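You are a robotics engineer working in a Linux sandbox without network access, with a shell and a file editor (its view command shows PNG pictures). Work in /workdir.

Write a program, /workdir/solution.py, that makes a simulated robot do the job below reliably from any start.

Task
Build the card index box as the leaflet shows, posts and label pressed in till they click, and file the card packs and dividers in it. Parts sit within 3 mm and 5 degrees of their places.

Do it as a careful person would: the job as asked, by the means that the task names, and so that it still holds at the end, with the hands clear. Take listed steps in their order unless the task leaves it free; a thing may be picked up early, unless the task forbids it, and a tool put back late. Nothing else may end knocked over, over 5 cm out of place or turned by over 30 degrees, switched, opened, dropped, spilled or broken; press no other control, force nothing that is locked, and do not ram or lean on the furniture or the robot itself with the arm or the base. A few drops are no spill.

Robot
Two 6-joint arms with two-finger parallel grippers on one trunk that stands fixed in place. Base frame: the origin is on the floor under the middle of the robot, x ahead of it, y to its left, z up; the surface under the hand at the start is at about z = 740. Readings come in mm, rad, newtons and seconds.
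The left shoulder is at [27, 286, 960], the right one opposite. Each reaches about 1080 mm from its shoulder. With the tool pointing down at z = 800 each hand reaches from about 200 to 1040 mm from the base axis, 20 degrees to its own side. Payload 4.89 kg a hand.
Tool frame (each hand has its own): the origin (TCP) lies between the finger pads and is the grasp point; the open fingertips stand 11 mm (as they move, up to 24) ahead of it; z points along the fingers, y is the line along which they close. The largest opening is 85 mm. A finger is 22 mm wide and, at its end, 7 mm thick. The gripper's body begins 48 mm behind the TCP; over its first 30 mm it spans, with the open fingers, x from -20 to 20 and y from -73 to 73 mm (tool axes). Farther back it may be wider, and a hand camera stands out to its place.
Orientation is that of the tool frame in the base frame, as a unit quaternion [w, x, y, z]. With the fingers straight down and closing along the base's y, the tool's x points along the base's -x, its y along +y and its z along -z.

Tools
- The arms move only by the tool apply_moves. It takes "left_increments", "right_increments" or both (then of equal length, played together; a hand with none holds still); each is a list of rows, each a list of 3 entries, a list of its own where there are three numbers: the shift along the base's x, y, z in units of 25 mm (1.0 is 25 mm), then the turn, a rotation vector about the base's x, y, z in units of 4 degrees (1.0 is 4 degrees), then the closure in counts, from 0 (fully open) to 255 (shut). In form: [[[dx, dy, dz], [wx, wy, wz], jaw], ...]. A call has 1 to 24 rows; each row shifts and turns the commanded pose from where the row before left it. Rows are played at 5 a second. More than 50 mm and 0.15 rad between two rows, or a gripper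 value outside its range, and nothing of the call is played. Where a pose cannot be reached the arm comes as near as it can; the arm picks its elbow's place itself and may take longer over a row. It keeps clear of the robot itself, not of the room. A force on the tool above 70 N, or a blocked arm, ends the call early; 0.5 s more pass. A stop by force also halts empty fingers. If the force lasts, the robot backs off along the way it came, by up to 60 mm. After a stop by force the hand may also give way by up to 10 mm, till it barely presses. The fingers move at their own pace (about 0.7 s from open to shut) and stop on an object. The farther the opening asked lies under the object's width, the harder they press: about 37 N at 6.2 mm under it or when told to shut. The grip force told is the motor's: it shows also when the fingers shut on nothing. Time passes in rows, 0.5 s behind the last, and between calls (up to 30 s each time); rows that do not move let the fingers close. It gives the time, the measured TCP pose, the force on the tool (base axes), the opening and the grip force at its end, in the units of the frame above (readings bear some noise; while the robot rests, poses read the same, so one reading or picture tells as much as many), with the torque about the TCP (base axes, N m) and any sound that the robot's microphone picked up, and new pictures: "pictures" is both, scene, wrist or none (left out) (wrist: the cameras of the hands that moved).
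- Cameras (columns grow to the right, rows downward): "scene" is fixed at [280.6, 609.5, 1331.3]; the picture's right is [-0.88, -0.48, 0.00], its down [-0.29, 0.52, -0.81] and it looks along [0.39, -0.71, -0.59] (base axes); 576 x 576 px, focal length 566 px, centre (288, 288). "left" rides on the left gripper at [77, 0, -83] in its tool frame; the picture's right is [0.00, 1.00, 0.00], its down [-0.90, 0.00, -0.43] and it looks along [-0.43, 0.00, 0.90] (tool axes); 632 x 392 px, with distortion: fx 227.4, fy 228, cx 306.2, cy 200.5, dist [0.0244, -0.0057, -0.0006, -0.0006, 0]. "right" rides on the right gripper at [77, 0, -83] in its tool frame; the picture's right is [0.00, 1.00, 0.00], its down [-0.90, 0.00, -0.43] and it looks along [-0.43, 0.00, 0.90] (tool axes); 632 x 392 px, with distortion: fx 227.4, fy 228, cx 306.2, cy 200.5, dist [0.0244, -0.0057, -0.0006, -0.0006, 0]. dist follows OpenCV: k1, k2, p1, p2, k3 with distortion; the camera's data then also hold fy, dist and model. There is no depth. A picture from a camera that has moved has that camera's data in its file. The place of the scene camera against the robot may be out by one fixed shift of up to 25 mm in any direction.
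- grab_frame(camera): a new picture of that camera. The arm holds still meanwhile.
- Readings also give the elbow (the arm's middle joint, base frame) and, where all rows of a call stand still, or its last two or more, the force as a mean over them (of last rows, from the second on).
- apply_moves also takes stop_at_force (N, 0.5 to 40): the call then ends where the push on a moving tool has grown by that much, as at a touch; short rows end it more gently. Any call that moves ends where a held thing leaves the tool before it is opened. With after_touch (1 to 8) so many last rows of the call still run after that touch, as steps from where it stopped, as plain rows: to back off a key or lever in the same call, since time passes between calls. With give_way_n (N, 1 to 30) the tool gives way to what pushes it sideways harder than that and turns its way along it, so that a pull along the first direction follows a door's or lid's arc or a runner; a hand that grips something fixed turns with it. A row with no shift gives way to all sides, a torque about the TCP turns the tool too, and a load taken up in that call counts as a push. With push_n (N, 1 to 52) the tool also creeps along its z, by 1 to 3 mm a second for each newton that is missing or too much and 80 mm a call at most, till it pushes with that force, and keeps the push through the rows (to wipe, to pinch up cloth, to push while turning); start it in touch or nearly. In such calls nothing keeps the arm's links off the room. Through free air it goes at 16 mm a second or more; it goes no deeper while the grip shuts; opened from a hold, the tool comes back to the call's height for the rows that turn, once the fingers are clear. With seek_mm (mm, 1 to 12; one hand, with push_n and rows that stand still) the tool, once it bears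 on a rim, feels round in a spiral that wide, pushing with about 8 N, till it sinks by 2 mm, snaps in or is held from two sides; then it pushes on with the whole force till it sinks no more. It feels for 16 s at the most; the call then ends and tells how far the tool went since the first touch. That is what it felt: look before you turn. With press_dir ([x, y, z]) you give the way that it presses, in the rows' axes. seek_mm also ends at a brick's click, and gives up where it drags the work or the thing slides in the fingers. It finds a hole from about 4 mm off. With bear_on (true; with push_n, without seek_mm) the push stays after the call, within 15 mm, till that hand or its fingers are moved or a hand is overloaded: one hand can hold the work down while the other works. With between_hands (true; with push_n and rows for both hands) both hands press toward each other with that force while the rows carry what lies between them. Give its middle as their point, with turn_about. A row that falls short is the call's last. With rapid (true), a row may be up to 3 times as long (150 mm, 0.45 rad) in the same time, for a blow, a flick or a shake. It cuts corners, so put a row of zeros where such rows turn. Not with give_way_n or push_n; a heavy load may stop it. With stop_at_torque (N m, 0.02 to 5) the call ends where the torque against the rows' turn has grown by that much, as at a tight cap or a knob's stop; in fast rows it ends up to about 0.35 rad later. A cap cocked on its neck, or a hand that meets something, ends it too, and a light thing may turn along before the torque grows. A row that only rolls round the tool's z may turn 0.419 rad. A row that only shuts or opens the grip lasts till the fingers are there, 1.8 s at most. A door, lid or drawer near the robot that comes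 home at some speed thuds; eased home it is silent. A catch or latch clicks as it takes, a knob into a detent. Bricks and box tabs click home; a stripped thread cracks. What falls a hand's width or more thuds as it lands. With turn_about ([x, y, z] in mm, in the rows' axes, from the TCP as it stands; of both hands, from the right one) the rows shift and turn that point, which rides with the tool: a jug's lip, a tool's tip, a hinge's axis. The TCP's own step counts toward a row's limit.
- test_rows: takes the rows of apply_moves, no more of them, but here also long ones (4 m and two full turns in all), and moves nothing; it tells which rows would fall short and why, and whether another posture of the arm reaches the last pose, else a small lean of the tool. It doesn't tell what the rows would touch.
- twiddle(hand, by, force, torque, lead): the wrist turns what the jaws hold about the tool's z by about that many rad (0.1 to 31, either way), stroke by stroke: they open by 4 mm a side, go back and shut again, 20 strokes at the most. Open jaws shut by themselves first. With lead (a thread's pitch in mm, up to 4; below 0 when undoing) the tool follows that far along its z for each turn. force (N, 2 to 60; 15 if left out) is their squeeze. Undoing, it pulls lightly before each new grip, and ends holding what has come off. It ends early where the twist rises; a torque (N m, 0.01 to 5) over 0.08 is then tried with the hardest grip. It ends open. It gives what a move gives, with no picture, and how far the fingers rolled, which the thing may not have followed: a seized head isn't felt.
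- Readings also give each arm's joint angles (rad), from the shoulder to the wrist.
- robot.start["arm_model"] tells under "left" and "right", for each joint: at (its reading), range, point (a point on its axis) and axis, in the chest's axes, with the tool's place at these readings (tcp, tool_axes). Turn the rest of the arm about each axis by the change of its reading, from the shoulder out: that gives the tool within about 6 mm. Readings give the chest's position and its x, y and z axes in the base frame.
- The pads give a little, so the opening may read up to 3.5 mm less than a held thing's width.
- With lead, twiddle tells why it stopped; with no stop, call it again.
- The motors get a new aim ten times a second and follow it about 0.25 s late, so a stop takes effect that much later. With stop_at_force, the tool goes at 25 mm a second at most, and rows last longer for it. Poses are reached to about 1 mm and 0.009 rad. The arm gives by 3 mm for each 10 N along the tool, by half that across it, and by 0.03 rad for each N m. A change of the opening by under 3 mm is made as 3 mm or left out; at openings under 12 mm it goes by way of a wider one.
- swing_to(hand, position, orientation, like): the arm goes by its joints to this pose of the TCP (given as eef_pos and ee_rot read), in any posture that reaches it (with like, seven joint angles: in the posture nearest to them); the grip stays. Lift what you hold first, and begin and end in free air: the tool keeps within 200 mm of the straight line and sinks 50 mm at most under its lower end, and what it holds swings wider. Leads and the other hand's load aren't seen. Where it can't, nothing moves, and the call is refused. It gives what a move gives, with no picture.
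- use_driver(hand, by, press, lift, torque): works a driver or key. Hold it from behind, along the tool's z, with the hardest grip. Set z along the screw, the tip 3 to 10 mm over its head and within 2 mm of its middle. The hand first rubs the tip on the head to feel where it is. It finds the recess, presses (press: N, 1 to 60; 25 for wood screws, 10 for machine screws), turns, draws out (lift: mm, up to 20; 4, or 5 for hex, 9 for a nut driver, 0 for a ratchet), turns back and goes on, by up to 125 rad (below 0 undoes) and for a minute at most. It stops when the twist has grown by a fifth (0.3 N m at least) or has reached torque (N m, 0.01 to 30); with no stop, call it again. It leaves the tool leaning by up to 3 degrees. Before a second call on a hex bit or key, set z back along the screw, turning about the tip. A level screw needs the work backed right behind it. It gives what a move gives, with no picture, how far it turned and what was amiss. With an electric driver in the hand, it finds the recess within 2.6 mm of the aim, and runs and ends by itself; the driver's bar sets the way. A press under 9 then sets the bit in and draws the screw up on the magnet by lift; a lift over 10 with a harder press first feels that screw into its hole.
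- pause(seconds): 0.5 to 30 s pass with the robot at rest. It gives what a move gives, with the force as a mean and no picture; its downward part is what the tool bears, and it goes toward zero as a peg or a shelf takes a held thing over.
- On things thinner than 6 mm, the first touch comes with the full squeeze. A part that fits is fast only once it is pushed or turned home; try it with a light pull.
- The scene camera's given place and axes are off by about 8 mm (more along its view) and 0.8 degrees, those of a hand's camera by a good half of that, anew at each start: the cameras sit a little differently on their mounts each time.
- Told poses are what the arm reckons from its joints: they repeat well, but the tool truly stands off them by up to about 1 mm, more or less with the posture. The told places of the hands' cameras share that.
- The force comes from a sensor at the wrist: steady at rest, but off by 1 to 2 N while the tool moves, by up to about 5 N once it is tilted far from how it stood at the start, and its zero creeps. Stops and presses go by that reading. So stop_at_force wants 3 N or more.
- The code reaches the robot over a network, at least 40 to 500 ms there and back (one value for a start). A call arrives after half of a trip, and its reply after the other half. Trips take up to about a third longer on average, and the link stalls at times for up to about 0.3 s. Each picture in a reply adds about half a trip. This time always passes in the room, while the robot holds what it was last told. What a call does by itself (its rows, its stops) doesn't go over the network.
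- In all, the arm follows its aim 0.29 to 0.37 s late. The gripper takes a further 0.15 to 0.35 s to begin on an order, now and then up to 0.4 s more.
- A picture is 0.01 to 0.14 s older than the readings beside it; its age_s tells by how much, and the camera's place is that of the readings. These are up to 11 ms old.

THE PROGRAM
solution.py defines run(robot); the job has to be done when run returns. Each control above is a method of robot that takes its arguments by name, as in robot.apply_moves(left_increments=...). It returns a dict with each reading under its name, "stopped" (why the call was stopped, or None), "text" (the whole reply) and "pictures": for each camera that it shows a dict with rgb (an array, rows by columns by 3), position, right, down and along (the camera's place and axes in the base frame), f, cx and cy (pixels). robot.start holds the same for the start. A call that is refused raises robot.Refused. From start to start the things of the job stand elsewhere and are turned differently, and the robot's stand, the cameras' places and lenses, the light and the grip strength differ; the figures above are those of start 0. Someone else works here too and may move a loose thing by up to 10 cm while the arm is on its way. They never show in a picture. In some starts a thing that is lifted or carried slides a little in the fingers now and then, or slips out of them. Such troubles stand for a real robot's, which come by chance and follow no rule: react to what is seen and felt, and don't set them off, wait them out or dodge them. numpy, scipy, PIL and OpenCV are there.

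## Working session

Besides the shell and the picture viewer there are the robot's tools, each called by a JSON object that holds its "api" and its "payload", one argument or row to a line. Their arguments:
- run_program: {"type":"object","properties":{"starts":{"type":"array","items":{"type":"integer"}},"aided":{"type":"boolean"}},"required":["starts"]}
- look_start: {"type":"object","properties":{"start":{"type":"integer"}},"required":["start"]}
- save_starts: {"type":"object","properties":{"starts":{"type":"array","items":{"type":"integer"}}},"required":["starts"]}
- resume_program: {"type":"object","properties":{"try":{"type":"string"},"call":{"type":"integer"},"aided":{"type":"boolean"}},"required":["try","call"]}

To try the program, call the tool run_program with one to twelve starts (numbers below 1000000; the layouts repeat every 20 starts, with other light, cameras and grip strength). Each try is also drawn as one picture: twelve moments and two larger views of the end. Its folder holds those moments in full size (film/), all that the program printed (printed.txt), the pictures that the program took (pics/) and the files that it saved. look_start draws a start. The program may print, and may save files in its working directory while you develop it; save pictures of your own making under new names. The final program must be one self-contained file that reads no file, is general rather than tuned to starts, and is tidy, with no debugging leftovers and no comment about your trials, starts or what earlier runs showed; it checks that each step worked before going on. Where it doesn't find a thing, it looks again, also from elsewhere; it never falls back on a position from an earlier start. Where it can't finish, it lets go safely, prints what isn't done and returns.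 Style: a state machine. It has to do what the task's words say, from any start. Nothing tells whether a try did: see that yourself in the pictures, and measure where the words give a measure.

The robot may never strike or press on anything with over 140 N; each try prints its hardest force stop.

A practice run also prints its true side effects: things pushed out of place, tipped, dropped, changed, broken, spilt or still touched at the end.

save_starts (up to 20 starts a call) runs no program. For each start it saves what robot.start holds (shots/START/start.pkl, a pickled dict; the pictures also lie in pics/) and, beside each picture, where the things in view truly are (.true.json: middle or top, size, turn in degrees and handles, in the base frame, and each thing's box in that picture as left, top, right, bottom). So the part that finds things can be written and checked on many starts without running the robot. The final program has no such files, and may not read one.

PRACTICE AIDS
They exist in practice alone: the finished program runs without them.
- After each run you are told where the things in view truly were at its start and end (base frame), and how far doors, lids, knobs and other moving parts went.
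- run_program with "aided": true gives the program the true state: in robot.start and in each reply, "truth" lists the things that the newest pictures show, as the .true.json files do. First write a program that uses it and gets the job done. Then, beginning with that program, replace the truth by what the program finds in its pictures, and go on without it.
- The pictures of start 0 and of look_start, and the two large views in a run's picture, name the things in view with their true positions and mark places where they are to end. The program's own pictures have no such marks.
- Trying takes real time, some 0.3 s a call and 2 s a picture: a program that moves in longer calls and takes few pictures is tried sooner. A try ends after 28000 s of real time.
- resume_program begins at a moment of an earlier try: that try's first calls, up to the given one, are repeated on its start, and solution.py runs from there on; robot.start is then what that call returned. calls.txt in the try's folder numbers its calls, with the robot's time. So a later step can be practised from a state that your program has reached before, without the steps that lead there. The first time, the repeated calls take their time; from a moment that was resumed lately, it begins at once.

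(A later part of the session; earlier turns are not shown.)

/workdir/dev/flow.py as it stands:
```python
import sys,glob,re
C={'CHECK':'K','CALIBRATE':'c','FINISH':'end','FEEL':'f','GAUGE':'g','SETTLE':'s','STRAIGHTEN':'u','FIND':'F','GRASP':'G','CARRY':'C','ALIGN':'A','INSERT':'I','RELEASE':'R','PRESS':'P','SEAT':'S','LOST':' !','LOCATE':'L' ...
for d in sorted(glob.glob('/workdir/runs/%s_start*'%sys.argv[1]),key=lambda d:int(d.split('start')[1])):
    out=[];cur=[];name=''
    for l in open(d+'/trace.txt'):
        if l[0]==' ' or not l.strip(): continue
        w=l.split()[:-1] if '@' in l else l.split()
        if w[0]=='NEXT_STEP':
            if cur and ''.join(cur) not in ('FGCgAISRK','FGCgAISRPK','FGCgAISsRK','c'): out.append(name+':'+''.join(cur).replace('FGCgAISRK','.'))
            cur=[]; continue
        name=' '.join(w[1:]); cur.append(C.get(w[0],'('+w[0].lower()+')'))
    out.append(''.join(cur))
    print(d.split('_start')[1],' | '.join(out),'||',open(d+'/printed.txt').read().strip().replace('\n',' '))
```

```bash
cd /workdir; cat src/f_finding.py src/g_locating.py
```

```text
# --------------------------------------------------------------------------
# Finding the things that stand on the table
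# --------------------------------------------------------------------------

SURVEY_PLACES = ((650, 0), (740, 0), (560, 0), (650, 130), (650, -130))
SURVEY_DISTANCE = 400.0
CALIBRATION_VIEWS = ((0, 0), (85, 18), (85, -12), (0, 18), (-85, -12), (-85, 18))  # yaw and tilt, degrees

# How far a pose may be off: shifts along and turns about the thing's x, y and z
ON_TABLE = (20, 20, 0.05, 0.0002, 0.0002, 0.2)
ANYHOW = (10, 10, 10, 0.2, 0.2, 0.2)
UNCALIBRATED = (20, 20, 10, 0.03, 0.03, 0.2)
CLOSE = (2, 2, 1, 0, 0, 0.015)
NEAR = (8, 8, 3, 0, 0, 0.05)
WIDE = (14, 14, 8, 0, 0, 0.06)
HELD_ASKEW = (4, 4, 4, 0.04, 0.04, 0.04)
IN_HAND = (0.4, 0.05, 0.02, 0.0005, 0.002, 0.0005)


def track(view, kit, holder):
    """Fits a thing that stands on the table to a new picture, and tells whether it is there."""
    before, results = holder.local, []
    bodies = [holder] + [part for part in kit.on(holder) if part.kind.sway < 0.04]
    for spread, handicap in ((CLOSE, 0.0), (NEAR, 0.05)):
        holder.local = levelled(before, TABLE)
        results.append((fit([view], bodies, holder, ON_TABLE, spread) - handicap, holder.local))
    edges, best = max(results, key=lambda result: result[0])
    found = edges > (0.55 if holder is kit.base else 0.45)
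    holder.local = best if found else before
    return found


def search_view(view, kit, holder):
    """Searches a whole picture for a thing that stands on the table, with all that it holds."""
    bodies = [holder] + kit.on(holder)
    painted = [body for body in bodies if body.paint is not None]
    if not painted:
        return False
    before, holder.local = holder.local, shift(z=TABLE)
    if holder is kit.base:
        moves = [move @ turn(z=quarter * 90 * DEG) for move in outline_matches(view, holder, 2)
                 for quarter in range(4)]
    else:
        moves = paint_matches(view, [body for body in painted if length(body.paint) > 0.3], 3)
    results = []
    for move in moves:
        holder.local = move @ shift(z=TABLE)
        edges = fit([view], bodies, holder, (20, 20, 5, 0.01, 0.01, 0.2), WIDE)
        results.append((edges + np.mean([view.paint_share(body) for body in painted]), edges, holder.local))
    score, edges, best = max(results, key=lambda result: result[0])
    found = edges > (0.75 if holder is kit.base else 0.5) and score > 1.1
    holder.local = levelled(best, TABLE) if found else before
    return found


def search(hand, holder):
    """Looks over the table from one place after another, and gives the view that shows the thing, if any."""
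    across = 0 if holder is hand.kit.base else 220 * hand.sign
    if not hand.holding:
        hand.set_opening(WIDEST)
    for x, y in SURVEY_PLACES:
        hand.travel(hand.facing([x, across + y, TABLE], SURVEY_DISTANCE, turn(y=CLEAR_SIGHT) @ DOWN))
        view = hand.look()
        if not hand.white.any():
            hand.white = view.white = np.median(chroma(view.rgb[:len(view.rgb) // 2]), axis=(0, 1))
        if search_view(view, hand.kit, holder):
            return view
    return None


def note_loose_packs(view, kit):
    """Finds the packs that stand on the table instead of in their rack."""
    for pack in kit.on(kit.card_rack):
        if pack.kind is PACK and view.paint_share(pack) < 0.25:
            pack.parent = None
            if not search_view(view, kit, pack):
                pack.parent = pack.rack


def calibrate_camera(hand):
    """Measures how the camera sits on the hand, by looking at the base from several sides."""
    base, samples, views = hand.kit.base, [], []
    for yaw, tilt in CALIBRATION_VIEWS:
        target = hand.facing(transform(base.pose, [0, 0, BASE_TOP]), 190, turn(z=yaw * DEG) @ turn(y=tilt * DEG) @ DOWN)
        if samples:
            hand.move(target)
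        else:
            hand.travel(target)
        view = hand.look()
        base.local = levelled(base.pose, TABLE)
        if fit([view], [base], base, UNCALIBRATED, WIDE) < 0.7:
            return False
        samples.append((view.tool, inverse(view.camera) @ base.pose))
        hand.mount, base.local, misfit = solve_mount(samples, hand.told_mount, TABLE)
        if misfit > 0.8:
            return False
        views.append(view)
    for view in views:
        view.camera = view.tool @ hand.mount
    hand.mount = shift(y=-np.median([finger_offset(view) for view in views])) @ hand.mount
    return True


def stands_in_place(view, part):
    """Fits a part that stands in a slot, and tells whether it is there."""
    sway, play = part.kind.sway, part.kind.slack[0] / 2
    edges = fit([view], [part], part, (play, 1, 0.02, sway, 0.0002, 0.01), (play, 2, 0, 1.2 * sway, 0, 0.01))
    return edges > 0.6 or (edges > 0.4 and part.kind is not PANEL and view.paint_share(part) > 0.6)


def lean_of(view, divider):
    """How far a divider leans back in its slit, by the outline of its colour."""
    mask, rim, results = view.mask(divider.paint), shift(z=divider.kind.entry), []
    for lean in np.arange(-7, 7.1, 0.25) * DEG:
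        divider.local = divider.seat @ rim @ shift(y=SLIT_PLAY * np.sign(lean)) @ turn(x=-lean) @ inverse(rim)
        results.append((support([view, mask], [divider]), lean, divider.local))
    _, lean, divider.local = max(results, key=lambda result: result[0])
    return lean


# --------------------------------------------------------------------------
# Locating a part that has fallen, however it lies
# --------------------------------------------------------------------------

DIRECTIONS = 12  # into which the edges in a picture are sorted
HEIGHTS = TABLE + np.arange(0, 150, 2.0)  # at which an edge of a fallen part may be
FAR = 1000.0
EVEN = 0.6  # speaks neither for nor against a part: where the picture is burnt out, or on a label's card
SIGHTS = ((0, 0), (22, 0), (10, 24), (10, -24))  # tilts of the camera, ahead and aside, in degrees
AROUND_A_FALL = ((0, 0), (-120, 0), (100, 0), (0, 160), (0, -160), (-220, 120), (-220, -120))
FLIPS = (np.eye(4), turn(x=math.pi), turn(y=math.pi), turn(z=math.pi))


class Clues:
    """What a picture shows of a lost part: its colour, and edges that no known thing explains."""

    def __init__(self, view, part):
        self.view = view
        rgb = cv2.GaussianBlur(view.rgb, (0, 0), 0.8)
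        chromas, brightness = chroma(rgb) - view.white, rgb.mean(2)
        pale = (np.linalg.norm(chromas, axis=2) < 0.3) & (brightness > 0.55 * np.median(brightness))
        painted = pale if part.kind is PANEL else has_paint(chromas, part.paint)
        unsure = (rgb.max(2) > 240) | (pale & maximum_filter(painted, 31) & (part.kind is LABEL))
        self.painted = np.maximum(painted, EVEN * unsure)
        rows, columns = np.mgrid[:rgb.shape[0]:2, :rgb.shape[1]:2] + 0.5
        ends = view.eye + FAR * view.rays(np.c_[columns.ravel(), rows.ravel()])
        self.depth = FAR * view.sight(ends).reshape(rows.shape)

        down, right = np.gradient(rgb, axis=(0, 1)) / (brightness[..., None] + 25)
        doubled = ((right + 1j * down) ** 2).mean(2)
        strength = np.abs(doubled) / (np.abs(doubled) + (1.5 * FAINTEST_EDGE) ** 2)
        angles = np.arange(DIRECTIONS) * math.pi / DIRECTIONS
        self.edges = np.array([strength * np.cos(np.angle(doubled) / 2 - angle) ** 24 for angle in angles])
        known = Edges(view, [body for body in view.bodies if body.known], 0)
        explained = np.zeros(self.edges.shape, bool)
        explained[(self.direction(known.normals), *self.cells(view.project(known.points)[0]))] = True
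        self.edges *= ~maximum_filter(explained, (3, 5, 5), mode="wrap")

    @staticmethod
    def direction(normals):
        return np.rint(np.arctan2(normals[..., 1], normals[..., 0]) * DIRECTIONS / math.pi).astype(int) % DIRECTIONS

    def cells(self, pixels):
        return tuple(np.clip(np.rint(pixels[..., 1 - axis]).astype(int), 0, self.painted.shape[axis] - 1)
                     for axis in (0, 1))

    def in_sight(self, points):
        pixels, inside = self.view.project(points)
        rows, columns = self.cells(pixels)
        free = np.linalg.norm(points - self.view.eye, axis=-1) < self.depth[rows // 2, columns // 2] + 3
        return pixels, inside & free

    def edge_score(self, starts, ends):
        """For lines in the room: their length in pixels that lies on edges, less that which does not."""
        shares = (np.arange(6)[:, None] + 0.5) / 6
        pixels, seen = self.in_sight(starts[..., None, :] + (ends - starts)[..., None, :] * shares)
        along = pixels[..., -1:, :] - pixels[..., :1, :]
        found = self.edges[(self.direction(along[..., ::-1] * [-1, 1]), *self.cells(pixels))]
        return ((found - 0.25) * seen * np.linalg.norm(along, axis=-1)).sum(-1) / 5

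    def paint_score(self, points):
        pixels, seen = self.in_sight(points)
        return ((self.painted[self.cells(pixels)] - EVEN) * seen).mean(-1)

    def segments(self):
        """The longest straight, unexplained edges that have the part's colour on one side."""
        pictures = (16 * np.sqrt(self.view.rgb.mean(2)), cv2.GaussianBlur(self.painted * 100.0, (0, 0), 1.0))
        found = (cv2.createLineSegmentDetector().detect(picture.astype(np.uint8))[0] for picture in pictures)
        results = []
        for a, b in (line.reshape(2, 2) for lines in found if lines is not None for line in lines):
            pixels, normal = np.linspace(a, b, 12), unit((b - a)[::-1] * [-1, 1])
            painted = max(self.painted[self.cells(pixels + side * normal)].mean() for side in (-2, 2))
            fresh = self.edges[(self.direction(normal), *self.cells(pixels))].mean()
            if length(b - a) > 12 and painted > 0.5 and fresh > 0.3:
                results.append((length(b - a) * fresh, np.array([a, b], float)))
        return [ends for _, ends in sorted(results, key=lambda result: -result[0])[:20]]


def lines_in_room(clues, longest):
    """Gives each segment of each picture the heights at which the other pictures show it, too."""
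    results = []
    for own in clues:
        for segment in own.segments():
            first, second = (own.view.eye + np.outer((HEIGHTS - own.view.eye[2]) / min(ray[2], -0.1), ray)
                             for ray in own.view.rays(segment))
            i, j = np.nonzero(np.linalg.norm(first[:, None] - second, axis=2) < longest + 3)
            if len(i):
                scores = sum(other.edge_score(first[i], second[j]) for other in clues if other is not own)
                results.append((scores.max(), first[i[scores.argmax()]], second[j[scores.argmax()]]))
    return [(a, b) for _, a, b in sorted(results, key=lambda result: -result[0])[:24]]


def boxes_along(a, b, size):
    """The frames of all boxes of this size that have a corner at a, and an edge that runs through b."""
    along = unit(b - a)
    across = unit(np.cross(along, [0.36, 0.48, 0.8]))
    rolls = Rotation.from_rotvec(np.outer(np.arange(0, 360, 4) * DEG, along)).as_matrix()
    frames = rolls @ np.c_[along, across, np.cross(along, across)]
    for axis in np.flatnonzero(size > length(b - a) - 4):
        for side in (-1, 1):
            poses = np.tile(np.eye(4), (len(frames), 1, 1))
            poses[:, :3, :3] = np.roll(frames, axis, axis=2)
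            poses[:, :3, 3] = a + poses[:, :3, :3] @ (np.roll([1, 1, side], axis) * size / 2)
            yield from poses


def box_scores(clues, poses, size):
    """How well boxes of this size, with their middles at these poses, agree with the pictures."""
    def placed(points):
        return np.einsum("nij,mj->nmi", poses[:, :3, :3], points) + poses[:, None, :3, 3]

    faces = np.array([np.roll([0, a, b], axis) for axis in range(3) for a in (-1, 1) for b in (-1, 1)])
    starts, ends = (placed((faces + end * (faces == 0)) * size / 2) for end in (-1, 1))
    inner = placed((qmc.Sobol(3, seed=0).random(16) - 0.5) * size * 0.8)
    scores = 0.0
    for each in clues:
        eye = np.einsum("nij,ni->nj", poses[:, :3, :3], each.view.eye - poses[:, :3, 3])
        fronts = (eye[:, None] * faces > size / 2).sum(2)
        edges = each.edge_score(starts, ends)
        scores += (edges * (fronts == 1) + 0.3 * np.maximum(edges, 0) * (fronts == 2)).sum(1)
        scores += size.sum() * each.paint_score(inner)
    return scores


def is_possible(part, kit):
    """Whether the part, as it is thought to lie, leaves the table and the other parts their room."""
    points = transform(part.pose, part.shape.inner)
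    shares = [np.mean(other.shape.distance(transform(inverse(other.pose), points)) < 3) for other in kit.others(part)]
    return max(shares, default=0) < 0.5 and points[:, 2].min() > TABLE - 2


def refinements(views, part, pose):
    """Fits the part, starting from a box at this pose: each way round, and also lying level."""
    middle = shift(*part.shape.middle)
    for flip in FLIPS[:{DIVIDER: 4, LABEL: 2}.get(part.kind, 1)]:
        part.local = pose @ flip @ inverse(middle)
        yield fit(views, [part], part, ANYHOW, centre=middle), 1.0
        axis = np.abs(part.pose[2, :3]).argmax()
        tilt = np.cross(part.pose[2, :3], np.eye(3)[axis] * np.sign(part.pose[2, axis]))
        if length(tilt) < 0.25:
            part.local = part.pose @ middle @ turn(*-tilt) @ inverse(middle)
            sigma = np.r_[ANYHOW[:3], np.where(np.arange(3) == axis, ANYHOW[3], 1e-4)]
            yield fit(views, [part], part, sigma, centre=middle), 1.1


def likely_boxes(clues, size):
    """The poses, a little apart from each other, at which a box of this size agrees best with the pictures."""
    poses = np.array([pose for line in lines_in_room(clues, size.max()) for a, b in (line, line[::-1])
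                      for pose in boxes_along(a, b, size)]).reshape(-1, 4, 4)
    scores = box_scores(clues, poses, size)
    for _ in range(min(14, len(poses))):
        pose = poses[scores.argmax()]
        scores[np.linalg.norm(poses[:, :3, 3] - pose[:3, 3], axis=1) < 4] = -np.inf
        yield pose


def locate_in(views, kit, part):
    """Searches some pictures for a part in any pose, and tells whether it was found."""
    part.parent, part.local = None, None
    clues, size, middle = [Clues(view, part) for view in views], part.shape.core, shift(*part.shape.middle)
    usual = (part.rack.pose @ part.slot, kit.base.pose @ part.seat, part.last_seen)
    results = [(0.0, None)]
    for pose in (*likely_boxes(clues, size), *(pose @ middle for pose in usual)):
        for edges, likelihood in refinements(views, part, pose):
            paint = np.mean([each.paint_score(transform(part.pose, part.shape.inner)) for each in clues])
            if edges > 0.55 and paint > -0.05 and is_possible(part, kit):
                found, expected = count_edges(views, [part])
                score = box_scores(clues, (part.pose @ middle)[None], size)[0]
                results.append((likelihood * (score + (2 * found - expected) * part.shape.spacing), part.local))
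    part.local = max(results, key=lambda result: result[0])[1]
    return part.known


def line_contrast(views, part, height):
    """How strongly the part's faces are lined at this height."""
    contrasts = [0.0]
    for view in views:
        side = np.sign(transform(inverse(part.pose), view.eye)[1])
        z, x = np.meshgrid(height + np.arange(-2.5, 2.6), np.linspace(-0.42, 0.42, 48) * part.shape.size[0])
        points = transform(part.pose, np.c_[x.ravel(), np.full(x.size, side * part.shape.size[1] / 2), z.ravel()])
        pixels, inside = view.project(points)
        seen = (inside & ~view.hidden(points, part, own=False)).reshape(8, -1).all(1)
        strips = np.log(np.maximum(view.colours(pixels[None]).mean(2), 0) + 8).reshape(8, 6, -1).mean(1)
        contrasts += np.abs(np.diff(strips[seen], 2)).mean(1).tolist()
    return np.median(contrasts)


def is_upside_down(views, part):
    """Whether a part whose ends look alike has its top where its foot is thought to be."""
    height, line, up = part.shape.size[2], part.shape.line, part.pose[:3, 2]
    if abs(up[2]) > 0.7:
        return up[2] < 0
    if line:
        return line_contrast(views, part, height - line) > line_contrast(views, part, line)
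    if abs(up @ part.last_seen[:3, 2]) > 0.7:
        return up @ part.last_seen[:3, 2] < 0
    return up[:2] @ (transform(part.pose, part.shape.middle) - part.last_seen[:3, 3])[:2] < 0


def set_right_way_round(views, part):
    """Of the poses in which the part looks alike, takes the one that is most likely its own."""
    middle = shift(*part.shape.middle)
    if part.kind not in (DIVIDER, LABEL) and is_upside_down(views, part):
        part.local = part.pose @ middle @ turn(x=math.pi) @ inverse(middle)
    if not (part.kind is DIVIDER and part.grip_x) and np.trace((inverse(part.last_seen) @ part.pose)[:2, :2]) < 0:
        part.local = part.pose @ turn(z=math.pi)


def survey(hand, place):
    """Pictures of a place on the table from several sides, to which the racks and the base are fitted."""
    kit, views = hand.kit, []
    point = np.r_[min(place[0], kit.back - 40), place[1], TABLE + 20]
    hand.set_opening(WIDEST)
    for ahead, aside in SIGHTS:
        target = hand.facing(point, 290, turn(aside * DEG, -ahead * DEG) @ turn(y=CLEAR_SIGHT) @ DOWN)
        hand.travel(target, 0 if views else TRAVEL_HEIGHT)
        views.append(hand.look())
    for holder in kit.holders:
        if not track(views[1], kit, holder):
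            search_view(views[1], kit, holder)
    return views


def look_for(hand, part):
    """Searches for a part round where it was last seen, and tells whether it was found."""
    for place in part.last_seen[:2, 3] + AROUND_A_FALL:
        for _ in range(2):
            views = survey(hand, place)
            if not locate_in(views, hand.kit, part):
                break
            middle = transform(part.pose, part.shape.middle)[:2]
            if length(middle - place) < 80:
                set_right_way_round(views, part)
                return True
            place = middle
    return False
```

```bash
cd /workdir; cat src/h_planning.py; cat dev/hook.py; cat dev/build.sh; cat dev/lib.py; cat dev/brief.py; cat dev/show.py
```

```text
# --------------------------------------------------------------------------
# Planning how to take a fallen part, and how to pass it to the other hand
# --------------------------------------------------------------------------

STEEPEST = 50 * DEG  # tilt of a tool that reaches for a fallen part
LEAFLET_BEHIND, LEAFLET_LEAN = 172.0, 25 * DEG  # it stands this far behind the middle of the racks
DRAG_GAP = 16.0  # between the fingertips that slide a part
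MEETING = (440.0, 0.0, 900.0)  # over bare table, where the hands pass a part on


@dataclass
class Grip:
    """A way to hold a part."""
    tool: np.ndarray  # in the part's frame
    width: float
    opening: float
    depth: float  # how far the fingertips reach past the part's near side
    cost: float = 0.0
    fit_for_use: bool = False  # the part can be put in as it is held


def hand_boxes(width, opening):
    """The room that a hand needs to come along its z with this opening, and to shut on this width."""
    tip, half = fingertip_reach(width), opening / 2
    boxes = [((-22, -half / 2 - 54, -300), (22, half / 2 + 54, tip - 62)),
             ((-48, -48, -300), (48, 48, -85)), ((40, -28, -300), (105, 28, -65))]
    for side in (-1, 1):
        for x, out, back, front in ((12, 8, 15, 0), (12, 15, 40, 15), (20, 33, 62, 36)):
            low, high = sorted((side * (width / 2 + 0.5), side * (half + out)))
            boxes.append(((-x, low, tip - back), (x, high, tip - front)))
    return np.array(boxes, float)


def clearance(tools, boxes, obstacles):
    """For each tool pose, how far its boxes stay from the obstacles, which are (pose, box)."""
    centres, halves = boxes.mean(1), (boxes[:, 1] - boxes[:, 0]) / 2
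    result = np.full(len(tools), np.inf)
    for pose, (low, high) in obstacles:
        axes = pose[:3, :3].T @ tools[:, :3, :3]
        middle = np.einsum("nij,ni->nj", tools[:, :3, :3], transform(pose, (low + high) / 2) - tools[:, :3, 3])
        crossed = np.cross(np.eye(3)[:, None], axes[:, None]).reshape(-1, 9, 3) + 1e-6
        lines = unit(np.concatenate([np.broadcast_to(np.eye(3), axes.shape), axes, crossed], 1))
        apart = np.abs(lines @ (middle[:, None] - centres).transpose(0, 2, 1)) - np.abs(lines) @ halves.T
        apart -= (np.abs(lines @ axes.transpose(0, 2, 1)) @ (high - low) / 2)[..., None]
        result = np.minimum(result, apart.max(1).min(1))
    return result


def floors(kit):
    """The table, the racks and the base, a little lower than they are: fingertips may touch them."""
    table = np.eye(4), np.array([(0, -FAR, 0), (2 * FAR, FAR, TABLE - 1.5)])
    return [table] + [(shift(z=-1.5) @ holder.pose, holder.shape.boxes[0]) for holder in kit.holders]


def things(kit, part):
    """The leaflet and the other parts."""
    leaflet = shift(kit.back, 0, TABLE) @ turn(y=LEAFLET_LEAN), np.array([(0, -300, 0), (50, 300, 310)])
    return [leaflet] + [(other.pose, box) for other in kit.others(part) for box in other.shape.boxes]


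def grips_across(part, axis, opening):
    """Ways to hold a part with the fingers closing along one of its axes."""
    size, closing = part.shape.core, np.eye(3)[axis]
    for way in (sign * np.eye(3)[other] for other in range(3) if other != axis for sign in (-1, 1)):
        aside = np.cross(closing, way)
        span, extent = abs(size @ aside) / 2, abs(size @ way)
        offsets = np.linspace(-1, 1, 2 * int(span / 7) + 1) * max(span - 7, 0)
        for offset, depth, tilt, roll in product(offsets, (1, 4, 9, 15), (0, 20, -20, 40, -40), (0, math.pi)):
            tool = shift(*part.shape.middle + aside * offset + way * (depth - extent / 2))
            tool[:3, :3] = np.c_[aside, closing, way]
            tool = tool @ turn(y=tilt * DEG) @ turn(z=roll) @ shift(z=-fingertip_reach(size[axis]))
            pinch = min(depth, extent) * min(span, 11)
            cost = 1.0 + 2 / math.sqrt(pinch) + abs(offset) / 150 + (tilt / 80) ** 2 + 0.5 * (depth > extent + 3)
            yield Grip(tool, size[axis], opening, depth, cost + 1.0 * (part.kind is DIVIDER and axis != 1))


def ways_to_hold(part):
    """Lists of grips, each with one width and opening."""
    for axis, play in product(np.flatnonzero(part.shape.core < WIDEST - 4), (12, 6)):
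        width = part.shape.core[axis]
        grips = list(grips_across(part, axis, min(width + play, WIDEST)))
        if axis == 1:
            grips += [Grip(tool, width, width + play, part.kind.depth, fit_for_use=True) for tool in part.grips()]
        yield grips


def meeting(giver, taker, part, grip):
    """Where the giver shows a part to the taker: the giver's pose, and the taker's in the part's frame.

    If the giver's grip is fit for use, the taker only looks at the part's face."""
    width, middle = part.shape.size[1], shift(*part.shape.middle)
    takers = part.grips()
    if grip.fit_for_use:
        takers = [middle @ turn(x=angle) @ turn(z=roll) @ DOWN for angle in (90 * DEG, -90 * DEG) for roll in (0, math.pi)]
    else:
        held = [(grip.tool, box) for box in hand_boxes(grip.width, grip.opening)]
        gaps = clearance(np.array(takers), hand_boxes(width, width + 14), held)
        takers = [tool for tool, gap in zip(takers, gaps) if gap > 3 and -0.8 < tool[:3, 2] @ grip.tool[:3, 2] < 0.4]
    options, seat = [], giver.kit.base.pose @ part.seat
    for tool, yaw in product(takers, np.arange(-45, 46, 15) * DEG):
        up, across = unit(-tool[:3, 2] - grip.tool[:3, 2]), unit(tool[:3, 2] - grip.tool[:3, 2]) * giver.sign
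        pose = shift(*MEETING) @ turn(z=yaw)
        pose[:3, :3] = pose[:3, :3] @ [np.cross(across, up), across, up]
        pose = pose @ inverse(middle)
        last = (giver, seat @ grip.tool) if grip.fit_for_use else (taker, seat @ tool)
        stations = ((giver, pose @ grip.tool), (taker, pose @ tool), last)
        if all(hand.reaches(at) for hand, at in stations):
            strain = sum(max(abs(hand.roll(at)), 135 * DEG) for hand, at in stations)
            options.append((strain + 0.3 * abs(yaw), pose @ grip.tool, tool))
    return min(options, key=lambda option: option[0])[1:] if options else None


def plan_grip(hand, taker, part, failed):
    """The best grip at a part as it lies, not much like those that have failed; None if there is none."""
    ranked = []
    for grips in ways_to_hold(part):
        grips = [grip for grip in grips if (part.pose @ grip.tool)[2, 2] < -math.cos(STEEPEST)]
        if not grips:
            continue
        tools, boxes = part.pose @ np.array([grip.tool for grip in grips]), hand_boxes(grips[0].width, grips[0].opening)
        own = clearance(tools, boxes, [(part.pose, box) for box in part.shape.boxes])
        below, beside = clearance(tools, boxes, floors(hand.kit)), clearance(tools, boxes, things(hand.kit, part))
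        costs = 1.5 * (1 + tools[:, 2, 2]) + np.maximum(3 - below, 0) / 10 + np.maximum(1 - beside / 6, 0) ** 2
        costs += 3 / (grips[0].opening - grips[0].width)
        for tool in failed:
            costs += (np.linalg.norm(tools[:, :3, 3] - tool[:3, 3], axis=1) < 12) * (tools[:, :3, 2] @ tool[:3, 2] > 0.96)
        ranked += [(grip.cost + cost, grip) for grip, cost, gap in zip(grips, costs, np.min([own, below, beside], 0)) if gap > 0]
    grips = [grip for _, grip in sorted(ranked, key=lambda entry: entry[0]) if hand.reaches(part.pose @ grip.tool)]
    return next((grip for grip in grips if meeting(hand, taker, part, grip)), grips[0] if grips else None)


def plan_drag(hand, part):
    """Where to press on a part, and the step by which to slide it to more room; None if there is none."""
    shape, up = part.shape, np.abs(part.pose[2, :3]).argmax()
    face = np.eye(3)[up] * np.sign(part.pose[2, up]) / 2
    spots = [np.roll([0, a, b], up) for a, b in ((0, 0), (0.25, 0), (-0.25, 0), (0, 0.25), (0, -0.25))]
    points = transform(part.pose, shape.middle + (face + spots) * shape.core) + EZ * fingertip_reach(DRAG_GAP)
    tools = [shift(*point) @ turn(z=yaw * DEG) @ DOWN for point in points for yaw in (0, 45, -45, 90, -90)]
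    holders, others, options = floors(hand.kit)[1:], things(hand.kit, part), []
    for angle in np.arange(0, 360, 15) * DEG:
        steps = np.array([shift(far * math.cos(angle), far * math.sin(angle)) for far in range(0, 161, 10)])
        below, beside = (clearance(steps @ part.pose, np.array(shape.boxes), each) for each in (holders, others))
        graze = np.minimum.accumulate(np.min([gaps - min(gaps[0], 0) for gaps in (below, beside)], 0).clip(max=0))
        gains = np.minimum(beside, 50) + np.minimum(below, 20) + 2 * graze - np.arange(len(steps))
        paths = (steps @ np.array(tools)[:, None]).reshape(-1, 4, 4)
        clear = clearance(paths, hand_boxes(DRAG_GAP, DRAG_GAP), holders + others).reshape(len(tools), -1) > 1
        for number, index in zip(*np.nonzero(np.logical_and.accumulate(clear & (graze > -9), axis=1))):
            options.append((gains[index] - gains[0] - 0.2 * number, tools[number], steps[index]))
    for gain, tool, step in sorted(options, key=lambda option: -option[0]):
        if gain > 0 and hand.reaches(tool) and hand.reaches(step @ tool):
            return tool, step
    return None




# ======================= development hooks =======================
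import pickle as _pk, time as _tm
np.set_printoptions(precision=2, suppress=True, linewidth=220)
_LOG = []; _N = [0]; _J = [None]; _T0 = _tm.process_time()
_QUIET = []; _MUTE = []; _TX = []; _CAP = 1100
def _p(*a):
    _QUIET.append(' '.join(str(x) for x in a))
def _snap(kit):
    return {b.name: (getattr(b.parent, 'name', getattr(b.parent, 'side', None)), None if b.local is None else b.local.copy()) for b in kit.bodies}
def _v(T):
    v = to_vector(T); return np.r_[v[:3], v[3:] / DEG]
_fit0 = fit
def fit(view, bodies, moved, sigma, *a, **k):
    before = moved.local
    s = _fit0(view, bodies, moved, sigma, *a, **k)
    if not _MUTE: _p('      fit', moved.name, len(bodies), 'sup %.2f' % s, _v(inverse(before) @ moved.local))
    if _LOG: _LOG[-1]['after'] = _snap(_J[0].kit)
    return s
_solve0 = solve_mount
def solve_mount(*a):
    r = _solve0(*a); _p('      mount', _v(inverse(a[1]) @ r[0]), 'z %.1f misfit %.2f' % (r[1][2, 3], r[2])); return r
_look0 = Hand.look
def _look(self, *a, **k):
    v = _look0(self, *a, **k)
    pic = {k: x for k, x in self.reply['pictures'][self.side].items() if k != 'rgb'}
    _LOG.append(dict(call=_N[0], side=self.side, pic=pic, tool=v.tool, mount=self.mount, gap=v.gap, white=v.white, before=_snap(self.kit),
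                     after=_snap(self.kit), truth=self.reply.get('truth'), state=getattr(_J[0], '_state', ''), last=getattr(_J[0].part, 'last_seen', None), part=getattr(_J[0].part, 'name', None)))
    _p('    look', len(_LOG) - 1)
    return v
Hand.look = _look
class _Robot:
    def __init__(s, r): s._r = r; s.start = r.start; s.Refused = r.Refused
    def __getattr__(s, n):
        f = getattr(s._r, n)
        def g(**k):
            if _N[0] >= _CAP: raise RuntimeError('development cap on calls')
            r = f(**k); _N[0] += 1
            for h in ('left', 'right'):
                if h + '_increments' in k:
                    H = _J[0].hands[h]; P = np.array(r[h + '_eef_pos'])
                    snd = {a: b for a, b in r.items() if not a.startswith(('left', 'right', 'chest')) and a not in ('text', 'stopped', 'truth', 'pictures', 'time_s')}; _TX.append((_N[0], r['text']))
                    _p('   #%d t%.0f' % (_N[0], r['time_s']), h[0], len(k[h + '_increments']), {a: b for a, b in k.items() if 'incr' not in a and a != 'pictures'} or '',
                       P, 'e', P - H.aim[:3, 3], 'F', np.array(r[h + '_wrist_force']), 'T', np.array(r[h + '_ft_torque']), 'gap', r[h + '_finger_gap'], r[h + '_gripper_force'], (r['stopped'] or '').replace('the force on the tool changed by as much as was asked', 'touch')[:60], snd or '')
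            return r
        return g
def _wrap(name):
    f = getattr(Job, name)
    def g(self):
        _p(name.upper(), getattr(self.part, 'name', ''), '@%d' % _N[0]); self._state = name; _STATES.append((_N[0], name, _save(self)))
        if _RESUME and name == 'calibrate': return _restore(self)
        r = f(self)
        if self.part is not None and self.part.known and self.base.known and name in ('align', 'press', 'check', 'release'):
            _p('  -> off seat', _v(inverse(self.base.pose @ self.part.seat) @ self.part.pose))
        if name in ('find', 'carry', 'align', 'check', 'locate', 'show') and _LOG and _LOG[-1]['truth'] and self.part.known:
            _p('  -> truth', _truth(self.part), 'base', _truth(self.base))
        return r
    setattr(Job, name, g)
def _truth(b):
    c = transform(b.pose, [0, 0, b.shape.size[2] / 2])
    T = [t for t in _LOG[-1]['truth'] if sorted(t.get('size', [])) == sorted(b.shape.size.tolist())]
    if not T: return None
    t = min(T, key=lambda t: length(t['centre'] - c))
    return np.round(np.r_[(t['centre'] - c) @ b.pose[:3, :3], (t['yaw'] - heading(b.pose) / DEG + 90) % 180 - 90, t['tilt']], 1)
for _s in State:
    if hasattr(Job, _s.name.lower()): _wrap(_s.name.lower())
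_STATES = []; _RESUME = None
def _save(j):
    return dict(kit=_snap(j.kit), back=j.kit.back, parts={p.name: (p.done, p.last_seen) for p in j.kit.parts},
        hands={s: {k: v for k, v in vars(h).items() if k not in ('robot', 'kit', 'reply')} for s, h in j.hands.items()},
        hand=getattr(j.hand, 'side', None), part=getattr(j.part, 'name', None), grip=j.grip, held=j.held, tried=list(j.tried),
        spare=j.spare and dict(vars(j.spare)), shaken=[p.name for p in j.shaken], dropped=list(_DROPPED))
_DROPPED = []
def _restore(j):
    n, name, d = [e for e in _pk.load(open('/workdir/runs/%s/states.pkl' % _RESUME[0], 'rb')) if e[0] == _RESUME[1]][0]
    names = {b.name: b for b in j.kit.bodies}; names.update(j.hands)
    for k, (p, loc) in d['kit'].items(): names[k].parent, names[k].local = names.get(p), loc
    for k, v in d['parts'].items(): names[k].done, names[k].last_seen = v
    for s, v in d['hands'].items(): vars(j.hands[s]).update(v)
    j.kit.back, j.hand, j.part, j.grip, j.held, j.tried = d['back'], names[d['hand']], names[d['part']], d['grip'], d['held'], d['tried']
    j.spare = d['spare'] and Grip(**d['spare']); j.shaken = [names[k] for k in d['shaken']]; _DROPPED[:] = d['dropped']
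    _N[0] = n
    return State[(_RESUME[2] if len(_RESUME) > 2 else name).upper()]
def run(robot):
    r = _Robot(robot)
    if _RESUME: r.start = _pk.load(open('/workdir/runs/%s/start.pkl' % _RESUME[0], 'rb'))
    _pk.dump({**r.start, 'pictures': {c: {k: v for k, v in p.items() if k != 'rgb'} for c, p in r.start['pictures'].items()}}, open('start.pkl', 'wb'))
    job = _J[0] = Job(r)
    try:
        _DEV(job) if '_DEV' in globals() else job.run()
    finally:
        _pk.dump(_STATES, open('states.pkl', 'wb')); _pk.dump(_LOG, open('log.pkl', 'wb')); open('trace.txt', 'w').write('\n'.join(_QUIET) + '\n')
        open('texts.txt', 'w').write('\n'.join('#%d\n%s' % t for t in _TX))
        print('cpu %.0f s, %d calls, %d looks' % (_tm.process_time() - _T0, _N[0], len(_LOG)))

_h0 = Job.height_over_seat
def _h(self):
    L = self.leading_point(); v = _v(inverse(self.base.pose @ self.part.seat @ L) @ self.part.pose @ L)
    line = '    at %s' % v
    if _QUIET[-1] != line: _p(line)
    return _h0(self)
Job.height_over_seat = _h

_l0 = lean_of
def lean_of(view, d):
    r = _l0(view, d); _LOG[-1]['after'] = _snap(_J[0].kit)
    _p('    lean', d.name, '%.2f' % (r / DEG), 'sup %.2f' % support([view], [d]), _truth(d) if _LOG[-1]['truth'] else '')
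    return r
_s0 = stands_in_place
def stands_in_place(view, part):
    r = _s0(view, part); _p('    present', part.name, _J[0]._state, r, '%.2f %.2f' % (support([view], [part]), view.paint_share(part)))
    return r

_loc0 = locate_in
def locate_in(views, kit, part):
    _MUTE.append(1)
    try: r = _loc0(views, kit, part)
    finally: _MUTE.clear()
    _LOG[-1]['after'] = _snap(_J[0].kit)
    _p('    located', r and (transform(part.pose, part.shape.middle), part.pose[2, :3], 'sup %.2f' % support(views, [part])))
    return r
_plan0 = plan_grip
def plan_grip(hand, taker, part, *a):
    G = _plan0(hand, taker, part, *a)
    if G is None: _p('    plan none'); return G
    T = part.pose @ G.tool; B = hand_boxes(G.width, G.opening)
    _p('    plan', 'USE' if G.fit_for_use else 'w%d' % G.width, 'o%d d%d' % (G.opening, G.depth), 'tip', np.round(transform(G.tool, [0, 0, fingertip_reach(G.width)])), 'tilt %.0f' % (math.acos(min(1, -T[2, 2])) / DEG),
       'clr %.1f %.1f' % (clearance(T[None], B, floors(hand.kit))[0], clearance(T[None], B, things(hand.kit, part))[0]), 'at', T[:3, 3])
    return G
#!/bin/bash
# usage: build.sh [extra.py ...] (development build) | build.sh final
cd /workdir
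if [ "$1" = final ]; then cat src/[0a-y]_*.py > solution.py; else cat src/[0a-y]_*.py dev/hook.py "$@" > solution.py; fi
python3 -m py_compile solution.py && rm -rf __pycache__
import sys,pickle,time,types,glob,numpy as np
sys.path.insert(0,'/workdir/dev'); from draw import *
np.set_printoptions(precision=2,suppress=True,linewidth=200)
S=types.ModuleType('S'); sys.modules['S']=S
exec(compile(''.join(open(f).read() for f in sorted(glob.glob('/workdir/src/[a-y]_*.py'))),'S','exec'),S.__dict__)
globals().update({k:v for k,v in S.__dict__.items() if k[0]!='_'})
def tool(r,h):
    q=r[h+'_ee_rot']; T=shift(*r[h+'_eef_pos']); T[:3,:3]=Rotation.from_quat([*q[1:],q[0]]).as_matrix(); return T
def mount(r,h):
    p=r['pictures'][h]; T=shift(*p['position']); T[:3,:3]=Rotation.from_matrix(np.array([p['right'],p['down'],p['along']]).T).as_matrix(); return inverse(tool(r,h))@T
class Log:
    def __init__(s,run):
        s.run=run if run.startswith('/') else '/workdir/runs/'+run; s.L=pickle.load(open(s.run+'/log.pkl','rb')); s.kit=Kit()
        s.files=[f for f in sorted(glob.glob(s.run+'/pics/*.png'),key=lambda f:int(f.split('/')[-1].split('_')[0])) if not f.split('/')[-1].startswith('000_')]
    def view(s,i,when='after'):
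        e=s.L[i]; K=s.kit; names={b.name:b for b in K.bodies}
        hand=types.SimpleNamespace(pose=e['tool'],side=e['side'])
        for n,(p,loc) in e[when].items():
            b=names[n]; b.parent=None if p is None else names.get(p,hand); b.local=loc
        pic=dict(e['pic']); pic['rgb']=cv2.imread(s.files[i])[:,:,::-1]
        s.n=names; s.e=e
        return View(pic,e['tool'],e['mount'],e['gap'],e['white'],K.bodies)
    def show(s,i,Z=2,crop=None,when='after',only=None):
        v=s.view(i,when); im=overlay(S,v,[b for b in s.kit.bodies if only is None or any(o in b.name for o in only)],Z,crop)
        im=np.ascontiguousarray(im); cv2.putText(im,'%d %s'%(i,s.e['part']),(5,20),0,.7,(255,255,0),2); return im
def restore(run,call,state=None):
    E=[e for e in pickle.load(open('/workdir/runs/%s/states.pkl'%run,'rb')) if e[0]==call and state in (None,e[1])][-1]; d=E[2]
    K=Kit(); H={}
    for s in ('left','right'):
        h=Hand.__new__(Hand); vars(h).update(d['hands'][s]); h.kit=K; H[s]=h
    names={b.name:b for b in K.bodies}; names.update(H)
    for k,(p,loc) in d['kit'].items(): names[k].parent,names[k].local=names.get(p),loc
    for k,v in d['parts'].items(): names[k].done,names[k].last_seen=v
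    K.back=d['back']; a=H[d['hand']]; b=H['left' if a.side=='right' else 'right']
    return K,a,b,names[d['part']],d
def why(K,a,b,part,n=6):
    rows=[]
    for grips in ways_to_hold(part):
        grips=[q for q in grips if (part.pose@q.tool)[2,2]<-math.cos(STEEPEST)]
        if not grips: continue
        T=part.pose@np.array([q.tool for q in grips]); B=hand_boxes(grips[0].width,grips[0].opening)
        own=clearance(T,B,[(part.pose,x) for x in part.shape.boxes]); fl=clearance(T,B,floors(K))
        names=['leaflet']+[o.name for o in K.parts if o.known and o is not part for _ in o.shape.boxes]
        th=np.array([clearance(T,B,[o]) for o in things(K,part)])
        for i,q in enumerate(grips):
            if own[i]>0: rows.append((min(fl[i],th[:,i].min()),fl[i],th[:,i].min(),names[th[:,i].argmin()],q))
    rows.sort(key=lambda r:-r[0]); k=0
    for r in rows:
        q=r[4]; re=a.reaches(part.pose@q.tool); m=meeting(a,b,part,q) is not None
        if k<n or (m and re): print('   fl %.1f th %.1f %s'%r[1:4],'w%d o%d d%d'%(q.width,q.opening,q.depth),np.round(transform(q.tool,[0,0,fingertip_reach(q.width)])),q.tool[:3,2],'roll %.0f'%(a.roll(part.pose@q.tool)/DEG),'reach',re,'meet',m)
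        k+=1
        if m and re and k>n: break
import sys,re
t=open(sys.argv[1]+'/trace.txt').read().split('\n')
pat=sys.argv[2] if len(sys.argv)>2 else '.'
cur=''
for l in t:
    if l and l[0]!=' ': cur=l
    if not re.search(pat,cur): continue
    l=re.sub(r"\{'stopped in row.*?\"\}?$|; the commanded pose.*",'',l)
    l=re.sub(r" T \[.*?\]",'',l); l=re.sub(r' +',' ',l).replace('[ ','[').replace(' ]',']').replace("stopped in row","ROW").replace("'stop_at_force'","saf")
    if re.match(r' fit (base|card|panel)',l) and len(sys.argv)<4: continue
    if l.startswith(' look'): print(l.strip(),end=':'); continue
    if re.match(r' #\d+ t\d+ . 1 \[',l): continue
    print(l[:200])
from lib import *
# show.py run i,j,k [Z] [x0,y0,x1,y1]
g=Log(sys.argv[1]); Z=int(sys.argv[3]) if len(sys.argv)>3 else 2
crop=[int(a) for a in sys.argv[4].split(',')] if len(sys.argv)>4 else None
ims=[g.show(int(i),Z,crop) for i in sys.argv[2].split(',')]
tile(ims,'/workdir/pics/a.png',max(1,min(len(ims),2000//ims[0].shape[1])))
```

```bash
cd /workdir; python3 dev/flow.py 031; python3 dev/brief.py runs/031_start15 'green divider' | head -90
```

```text
2 post 2:FGCgAIfSRPK | back panel:FGC !Lpwy !Lp !LpwhCgAISRK | FGCgAIfCgAIfCgAIfCgAIfCgAIfCgAIfCgAIfCgAIfCgAIfCgAIfCgAIfCgAIfCgAIfCgAIf(give_up)end || Cannot go on: too many attempts at the green divider. Not done: green divider, blue pack, blue divider, pink pack, red divider. cpu 84 s, 905 calls, 111 looks
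13 post 2:FGCgAIfSRPK | post 4:FGCgAIfSRK | green divider:.uuuu | blue divider:.uuuu | pink pack:FFGCgAISsRK | red divider:.uuuuuuuuuuuuuu | blue divider:(review)Ku | green divider:(review)K !LpwCgAISRK !Luuuuuuuuuuu | red divider:(review)Kuuuuu | pink pack:(review)K | blue divider:(review)Ku | blue pack:(review)K | green divider:(review)Ku | green pack:(review)K | (review)end || The red divider does not stay upright. The box is built and filled. cpu 103 s, 841 calls, 144 looks
15 post 1:FGC !LpwCgAIfSRPK | post 2:FGCgAIfSRK | back panel:FGCgAIfSRK | front panel:FGCgAIfSCgAIfSRK | left panel:FGCgAIfSRK | right panel:FGCgAIfSRK | green divider:FG !LpwCgACgAISRKuu | FGCg !L(give_up)end || Cannot go on: the blue pack was not found. Not done: blue pack, blue divider, pink pack, red divider. cpu 165 s, 641 calls, 131 looks
114 post 1:FGCgAIfSRPK | post 2:FGCgAIfSRPK | post 4:FGCgAIfSRPK | right panel:FG !LpwCgAISRK | green divider:.uuuuu | blue divider:.uuuuuuuuu | red divider:.uuu | blue divider:(review)Ku | green divider:(review)Ku | (review)end || The box is built and filled. cpu 61 s, 612 calls, 107 looks
FIND green divider @454
 #455 t955 l 17 [733.9 295.7 899.3] e [-0.81 -0.18 0.41] F [-0.4 0. 0.] gap 28.1 0.0 
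look 66: fit green divider 1 sup 0.87 [-1.7 0.88 -0. 3.17 -0. 0.59]
 present green divider find True 0.87 1.00
GRASP green divider @456
 #457 t958 l 4 [789.4 220.8 899.1] e [0.88 0.09 0.15] F [-0.6 0.8 0.5] gap 28.1 0.2 
 #458 t960 l 9 {saf: 8} [789.7 221.3 853.6] e [1.18 0.59 -0.35] F [-0.9 0.1 0.8] gap 28.1 0.0 
 #459 t963 l 4 [789.4 221.3 853.7] e [0.88 0.59 -0.25] F [-1.8 0.2 0.8] gap 2.0 26.9 
 #460 t964 l 4 [789.3 221.2 874.4] e [0.78 0.49 0.45] F [-0.1 0.1 -0.2] gap 0.0 1.4 
LOST green divider @460
 #461 t965 r 5 [600.2 -420. 1125.1] e [0.2 0. -44.9] F [-0.1 -0.5 0.1] gap 36.5 0.1 ROW 1 (left hand): the held thing left the tool; {'ROW 1 (left hand)': 'the held thing left the tool
 #462 t967 l 4 [789.4 221.1 874.3] e [0.88 0.39 0.35] F [-0.1 -0.1 -0.4] gap 11.9 0.0 
 #463 t969 l 5 [789.2 221.1 924.3] e [0.68 0.39 0.35] F [-0.5 -0.2 -0.9] gap 11.9 0.1 
LOCATE green divider @464
 #465 t974 l 17 [845.2 258.7 952.6] e [0.13 -0.08 0.72] F [-0.3 0.6 0.6] gap 85.3 0.0 
look 67: #467 t977 l 4 [768.4 258.8 959.1] e [-0.61 0.02 -0.31] F [-0.4 0.2 -0.7] gap 85.3 0.0 
look 68: #469 t980 l 4 [811.4 178. 939.6] e [-0.6 -1.42 -0.93] F [0.9 -0.4 0.5] gap 85.3 0.0 
look 69: #471 t983 l 7 [811.4 338.7 944.1] e [-0.32 -0.13 0.35] F [-0.1 -0.1 -0.6] gap 85.3 0.2 
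look 70: located (array([789.84, 264.03, 784.98]), array([0.01, -0.09, 1.]), 'sup 0.82')
PICK_UP green divider @472
 plan USE o14 d14 tip [42. 0. 84.] tilt 5 clr 71.2 25.2 at [797.17 222.6 852.86]
 #473 t1005 l 19 [800.2 223.6 902.8] e [-1.34 0.59 0.13] F [0.8 1.1 0.9] gap 13.9 0.0 
 #474 t1007 l 3 {saf: 6} [797.8 223.3 877.2] e [-1.47 0.5 0.43] F [0.1 0.8 0.7] gap 13.9 0.0 
 #477 t1013 l 13 {saf: 4} [797.5 222.7 850.2] e [-0.87 0.62 -0.25] F [-0.4 0.4 0.5] gap 13.9 0.0 
 #479 t1016 l 4 [796.5 221.9 850.3] e [-1.87 -0.18 -0.15] F [-1.5 0.1 -0.3] gap 2.0 26.8 
 #480 t1018 l 8 {saf: 20} [797. 222.6 890.6] e [-1.37 0.52 0.15] F [0.4 -0.2 -5.2] gap 3.5 28.6 
SHOW green divider @480
 #481 t1023 l 21 [396.6 48.1 948.] e [-1.4 0.07 -0.03] F [-1.3 -0.5 -1.4] gap 2.0 26.9 
 #482 t1028 r 15 [439.1 -33.5 1007.9] e [-0.54 0.66 0.51] F [-2.7 -0.1 0.3] gap 84.7 0.1 
look 71: #484 t1030 r 2 [438.6 -69. 971.] e [-0.7 0.32 -0.84] F [-3.1 -0.2 1.1] gap 84.7 0.0 
look 72: #486 t1033 r 2 [439.4 -105.2 936.] e [0.44 -0.73 -0.29] F [-4. 0.7 1.4] gap 84.7 0.0 
look 73: fit green divider 1 sup 0.97 [2.5 1.07 -4.73 0.55 -1.94 -0.8]
 #488 t1038 r 14 [599.9 -419.4 1120.2] e [-0.1 0.6 0.2] F [-0.5 0.5 -0.7] gap 84.7 0.0 
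CARRY green divider @488
 #489 t1041 l 13 [595.7 -4.4 978.7] e [-0.75 -0.01 0.24] F [-1. 0. -0.1] gap 2.0 26.8 
look 74: fit green divider 1 sup 0.83 [0.03 -0.01 -0.01 -0. -0.01 -0.]
GAUGE green divider @490
 #491 t1048 l 10 {saf: 5} [605.6 -4. 881.2] e [-0.51 0.28 -0.65] F [-0.4 -0.1 0.2] gap 2.0 26.5 
 #492 t1049 l 2 [605.2 -4.3 878.3] e [-1.03 -0.01 -0.28] F [-0.6 0.2 0.2] gap 2.0 26.5 
 at [-2.36 -3. 20.34 0.1 5.31 -0.13]
 #493 t1054 l 24 {saf: 4} [607.6 -4.3 864.5] e [-0.03 0.57 2.19] F [-0.4 -0.1 0.4] gap 2.0 26.7 ROW 24 (left hand): touch
 at [-4.6 -3.88 6.54 0.1 5.31 -0.13]
ALIGN green divider @493
 #494 t1056 l 2 [605.3 -8.2 871.8] e [-0.3 -0.36 -0.62] F [-0.2 0.1 -0.2] gap 2.0 26.6 
look 75: fit green divider 1 sup 0.87 [0.15 0.03 -0.01 0. -0.01 0.]
 at [-3.5 -0.34 15.39 -0.19 4.88 0.33]
 -> off seat [-1.89 -0.81 29.19 -0.16 4.91 0.24]
CARRY green divider @496
 #497 t1060 l 3 [596.6 -4.1 977.1] e [-0.62 0.42 0.09] F [-0.6 0.2 -0.8] gap 2.0 26.5 
look 76: fit green divider 1 sup 0.74 [0.22 -0.03 -0.01 -0.01 -0.02 0.]
GAUGE green divider @498
 #499 t1066 l 10 {saf: 5} [605.6 -4.5 880.8] e [-0.96 -0.35 0.4] F [-0.5 -0.1 0.4] gap 2.0 26.9 
 #500 t1068 l 2 [606.6 -4.5 876.6] e [-0.84 -0.24 0.55] F [-0.7 0.1 -0.6] gap 2.0 26.6 
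 at [-3.02 -3.65 20.11 -0.23 5.13 -0.11]
 #501 t1072 l 24 {saf: 4} [608.2 -4.7 864.4] e [-0.6 0.03 4.4] F [-1. -0.2 0.] gap 2.0 26.6 ROW 21 (left hand): touch
 at [-4.59 -4.05 7.91 -0.23 5.13 -0.11]
ALIGN green divider @501
 #502 t1074 l 2 [605.5 -7.3 872.2] e [-0.43 0.37 -0.24] F [-0.9 -0.4 -0.8] gap 2.0 25.9 
look 77: fit green divider 1 sup 0.89 [0.19 0.05 -0.01 0.01 -0.01 0.]
 -> off seat [-2.9 -0.05 21.01 0.27 4.76 -0.08]
INSERT green divider @503
 #504 t1077 l 2 [606.3 -8.3 866.7] e [-0.87 -1.05 0.3] F [-1. -0.5 -0.3] gap 2.0 26.8 
 #505 t1078 l 2 [607. -7.5 866.2] e [-0.83 -1.23 0.08] F [-0.2 0. -1.1] gap 2.0 26.4 
 at [-3.93 0.15 9.77 0.19 4.86 -0.04]
 #506 t1081 l 11 {saf: 4} [608.4 -7.3 858.6] e [0.01 -0.78 -0.28] F [-1.1 -0.3 0.] gap 2.0 26.8 
 at [-5.6 -0.63 2.13 0.15 5.09 -0.06]
SEAT green divider @506
 at [-5.6 -0.63 2.13 0.15 5.09 -0.06]
 #508 t1085 l 11 {saf: 3} [602.8 -4.9 858.6] e [-0.44 -0.4 -0.65] F [0.3 -1. -0.8] gap 2.0 26.4 
 at [0.32 -1.07 2.11 0.01 5.18 -0.06]
 #509 t1086 l 3 [611.2 -8.4 858.2] e [-0.38 -0.62 0.29] F [0.8 -0.1 -0.2] gap 2.0 26.5 
 at [0.84 -0.59 3.04 0.16 0.07 -0.02]
 #510 t1089 l 6 {saf: 6} [611. -8.2 855.4] e [-0.58 -0.4 2.53] F [-0.5 -0.5 0.5] gap 2.0 26.7 ROW 6 (left hand): touch
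 at [0.85 -0.54 0.19 0.26 0.2 -0.02]
RELEASE green divider @510
 #511 t1091 l 4 [611. -8.3 855.4] e [0. -0.1 0.] F [-0.2 -0.1 -0.3] gap 8.1 0.0 
 #512 t1092 l 4 [610.3 -7.6 875.5] e [0.04 0.22 0.12] F [-0.4 -0.5 0.] gap 8.1 0.1 
 -> off seat [0. 0. 0. 0. 0. 0.]
CHECK green divider @512
 #513 t1095 l 9 [666.9 -85. 900.9] e [0.13 -0.08 -0.] F [-0.5 -0.4 -0.1] gap 28.1 0.0 
look 78: lean green divider -3.00 sup 0.74 
 fit green divider 1 sup 0.74 [-0.12 -0.82 0. -2.42 -0. 0.08]
 present green divider check True 0.74 0.61
 -> off seat [0. 0. 0. 0. 0. 0.]
STRAIGHTEN green divider @514
 #515 t1100 l 9 [612.4 -10.3 880.5] e [-0.42 -0.15 -0.37] F [-0.1 0.1 0.6] gap 28.1 0.0 
look 79: lean green divider -3.00 sup 0.74 
 #517 t1103 l 5 {saf: 6} [612.6 -10.3 855.9] e [-0.59 -0.38 -0.] F [0. 0.4 0.6] gap 28.1 0.1 
 #518 t1106 l 7 [620.7 9.2 854.9] e [-0.09 -0.27 -1.] F [-0.4 -0.2 0.5] gap 28.1 0.1 
 #519 t1107 l 4 [610.4 -15. 855.6] e [-0.98 -0.45 -0.3] F [-0.3 0.3 -0.4] gap 28.1 0.0 
```

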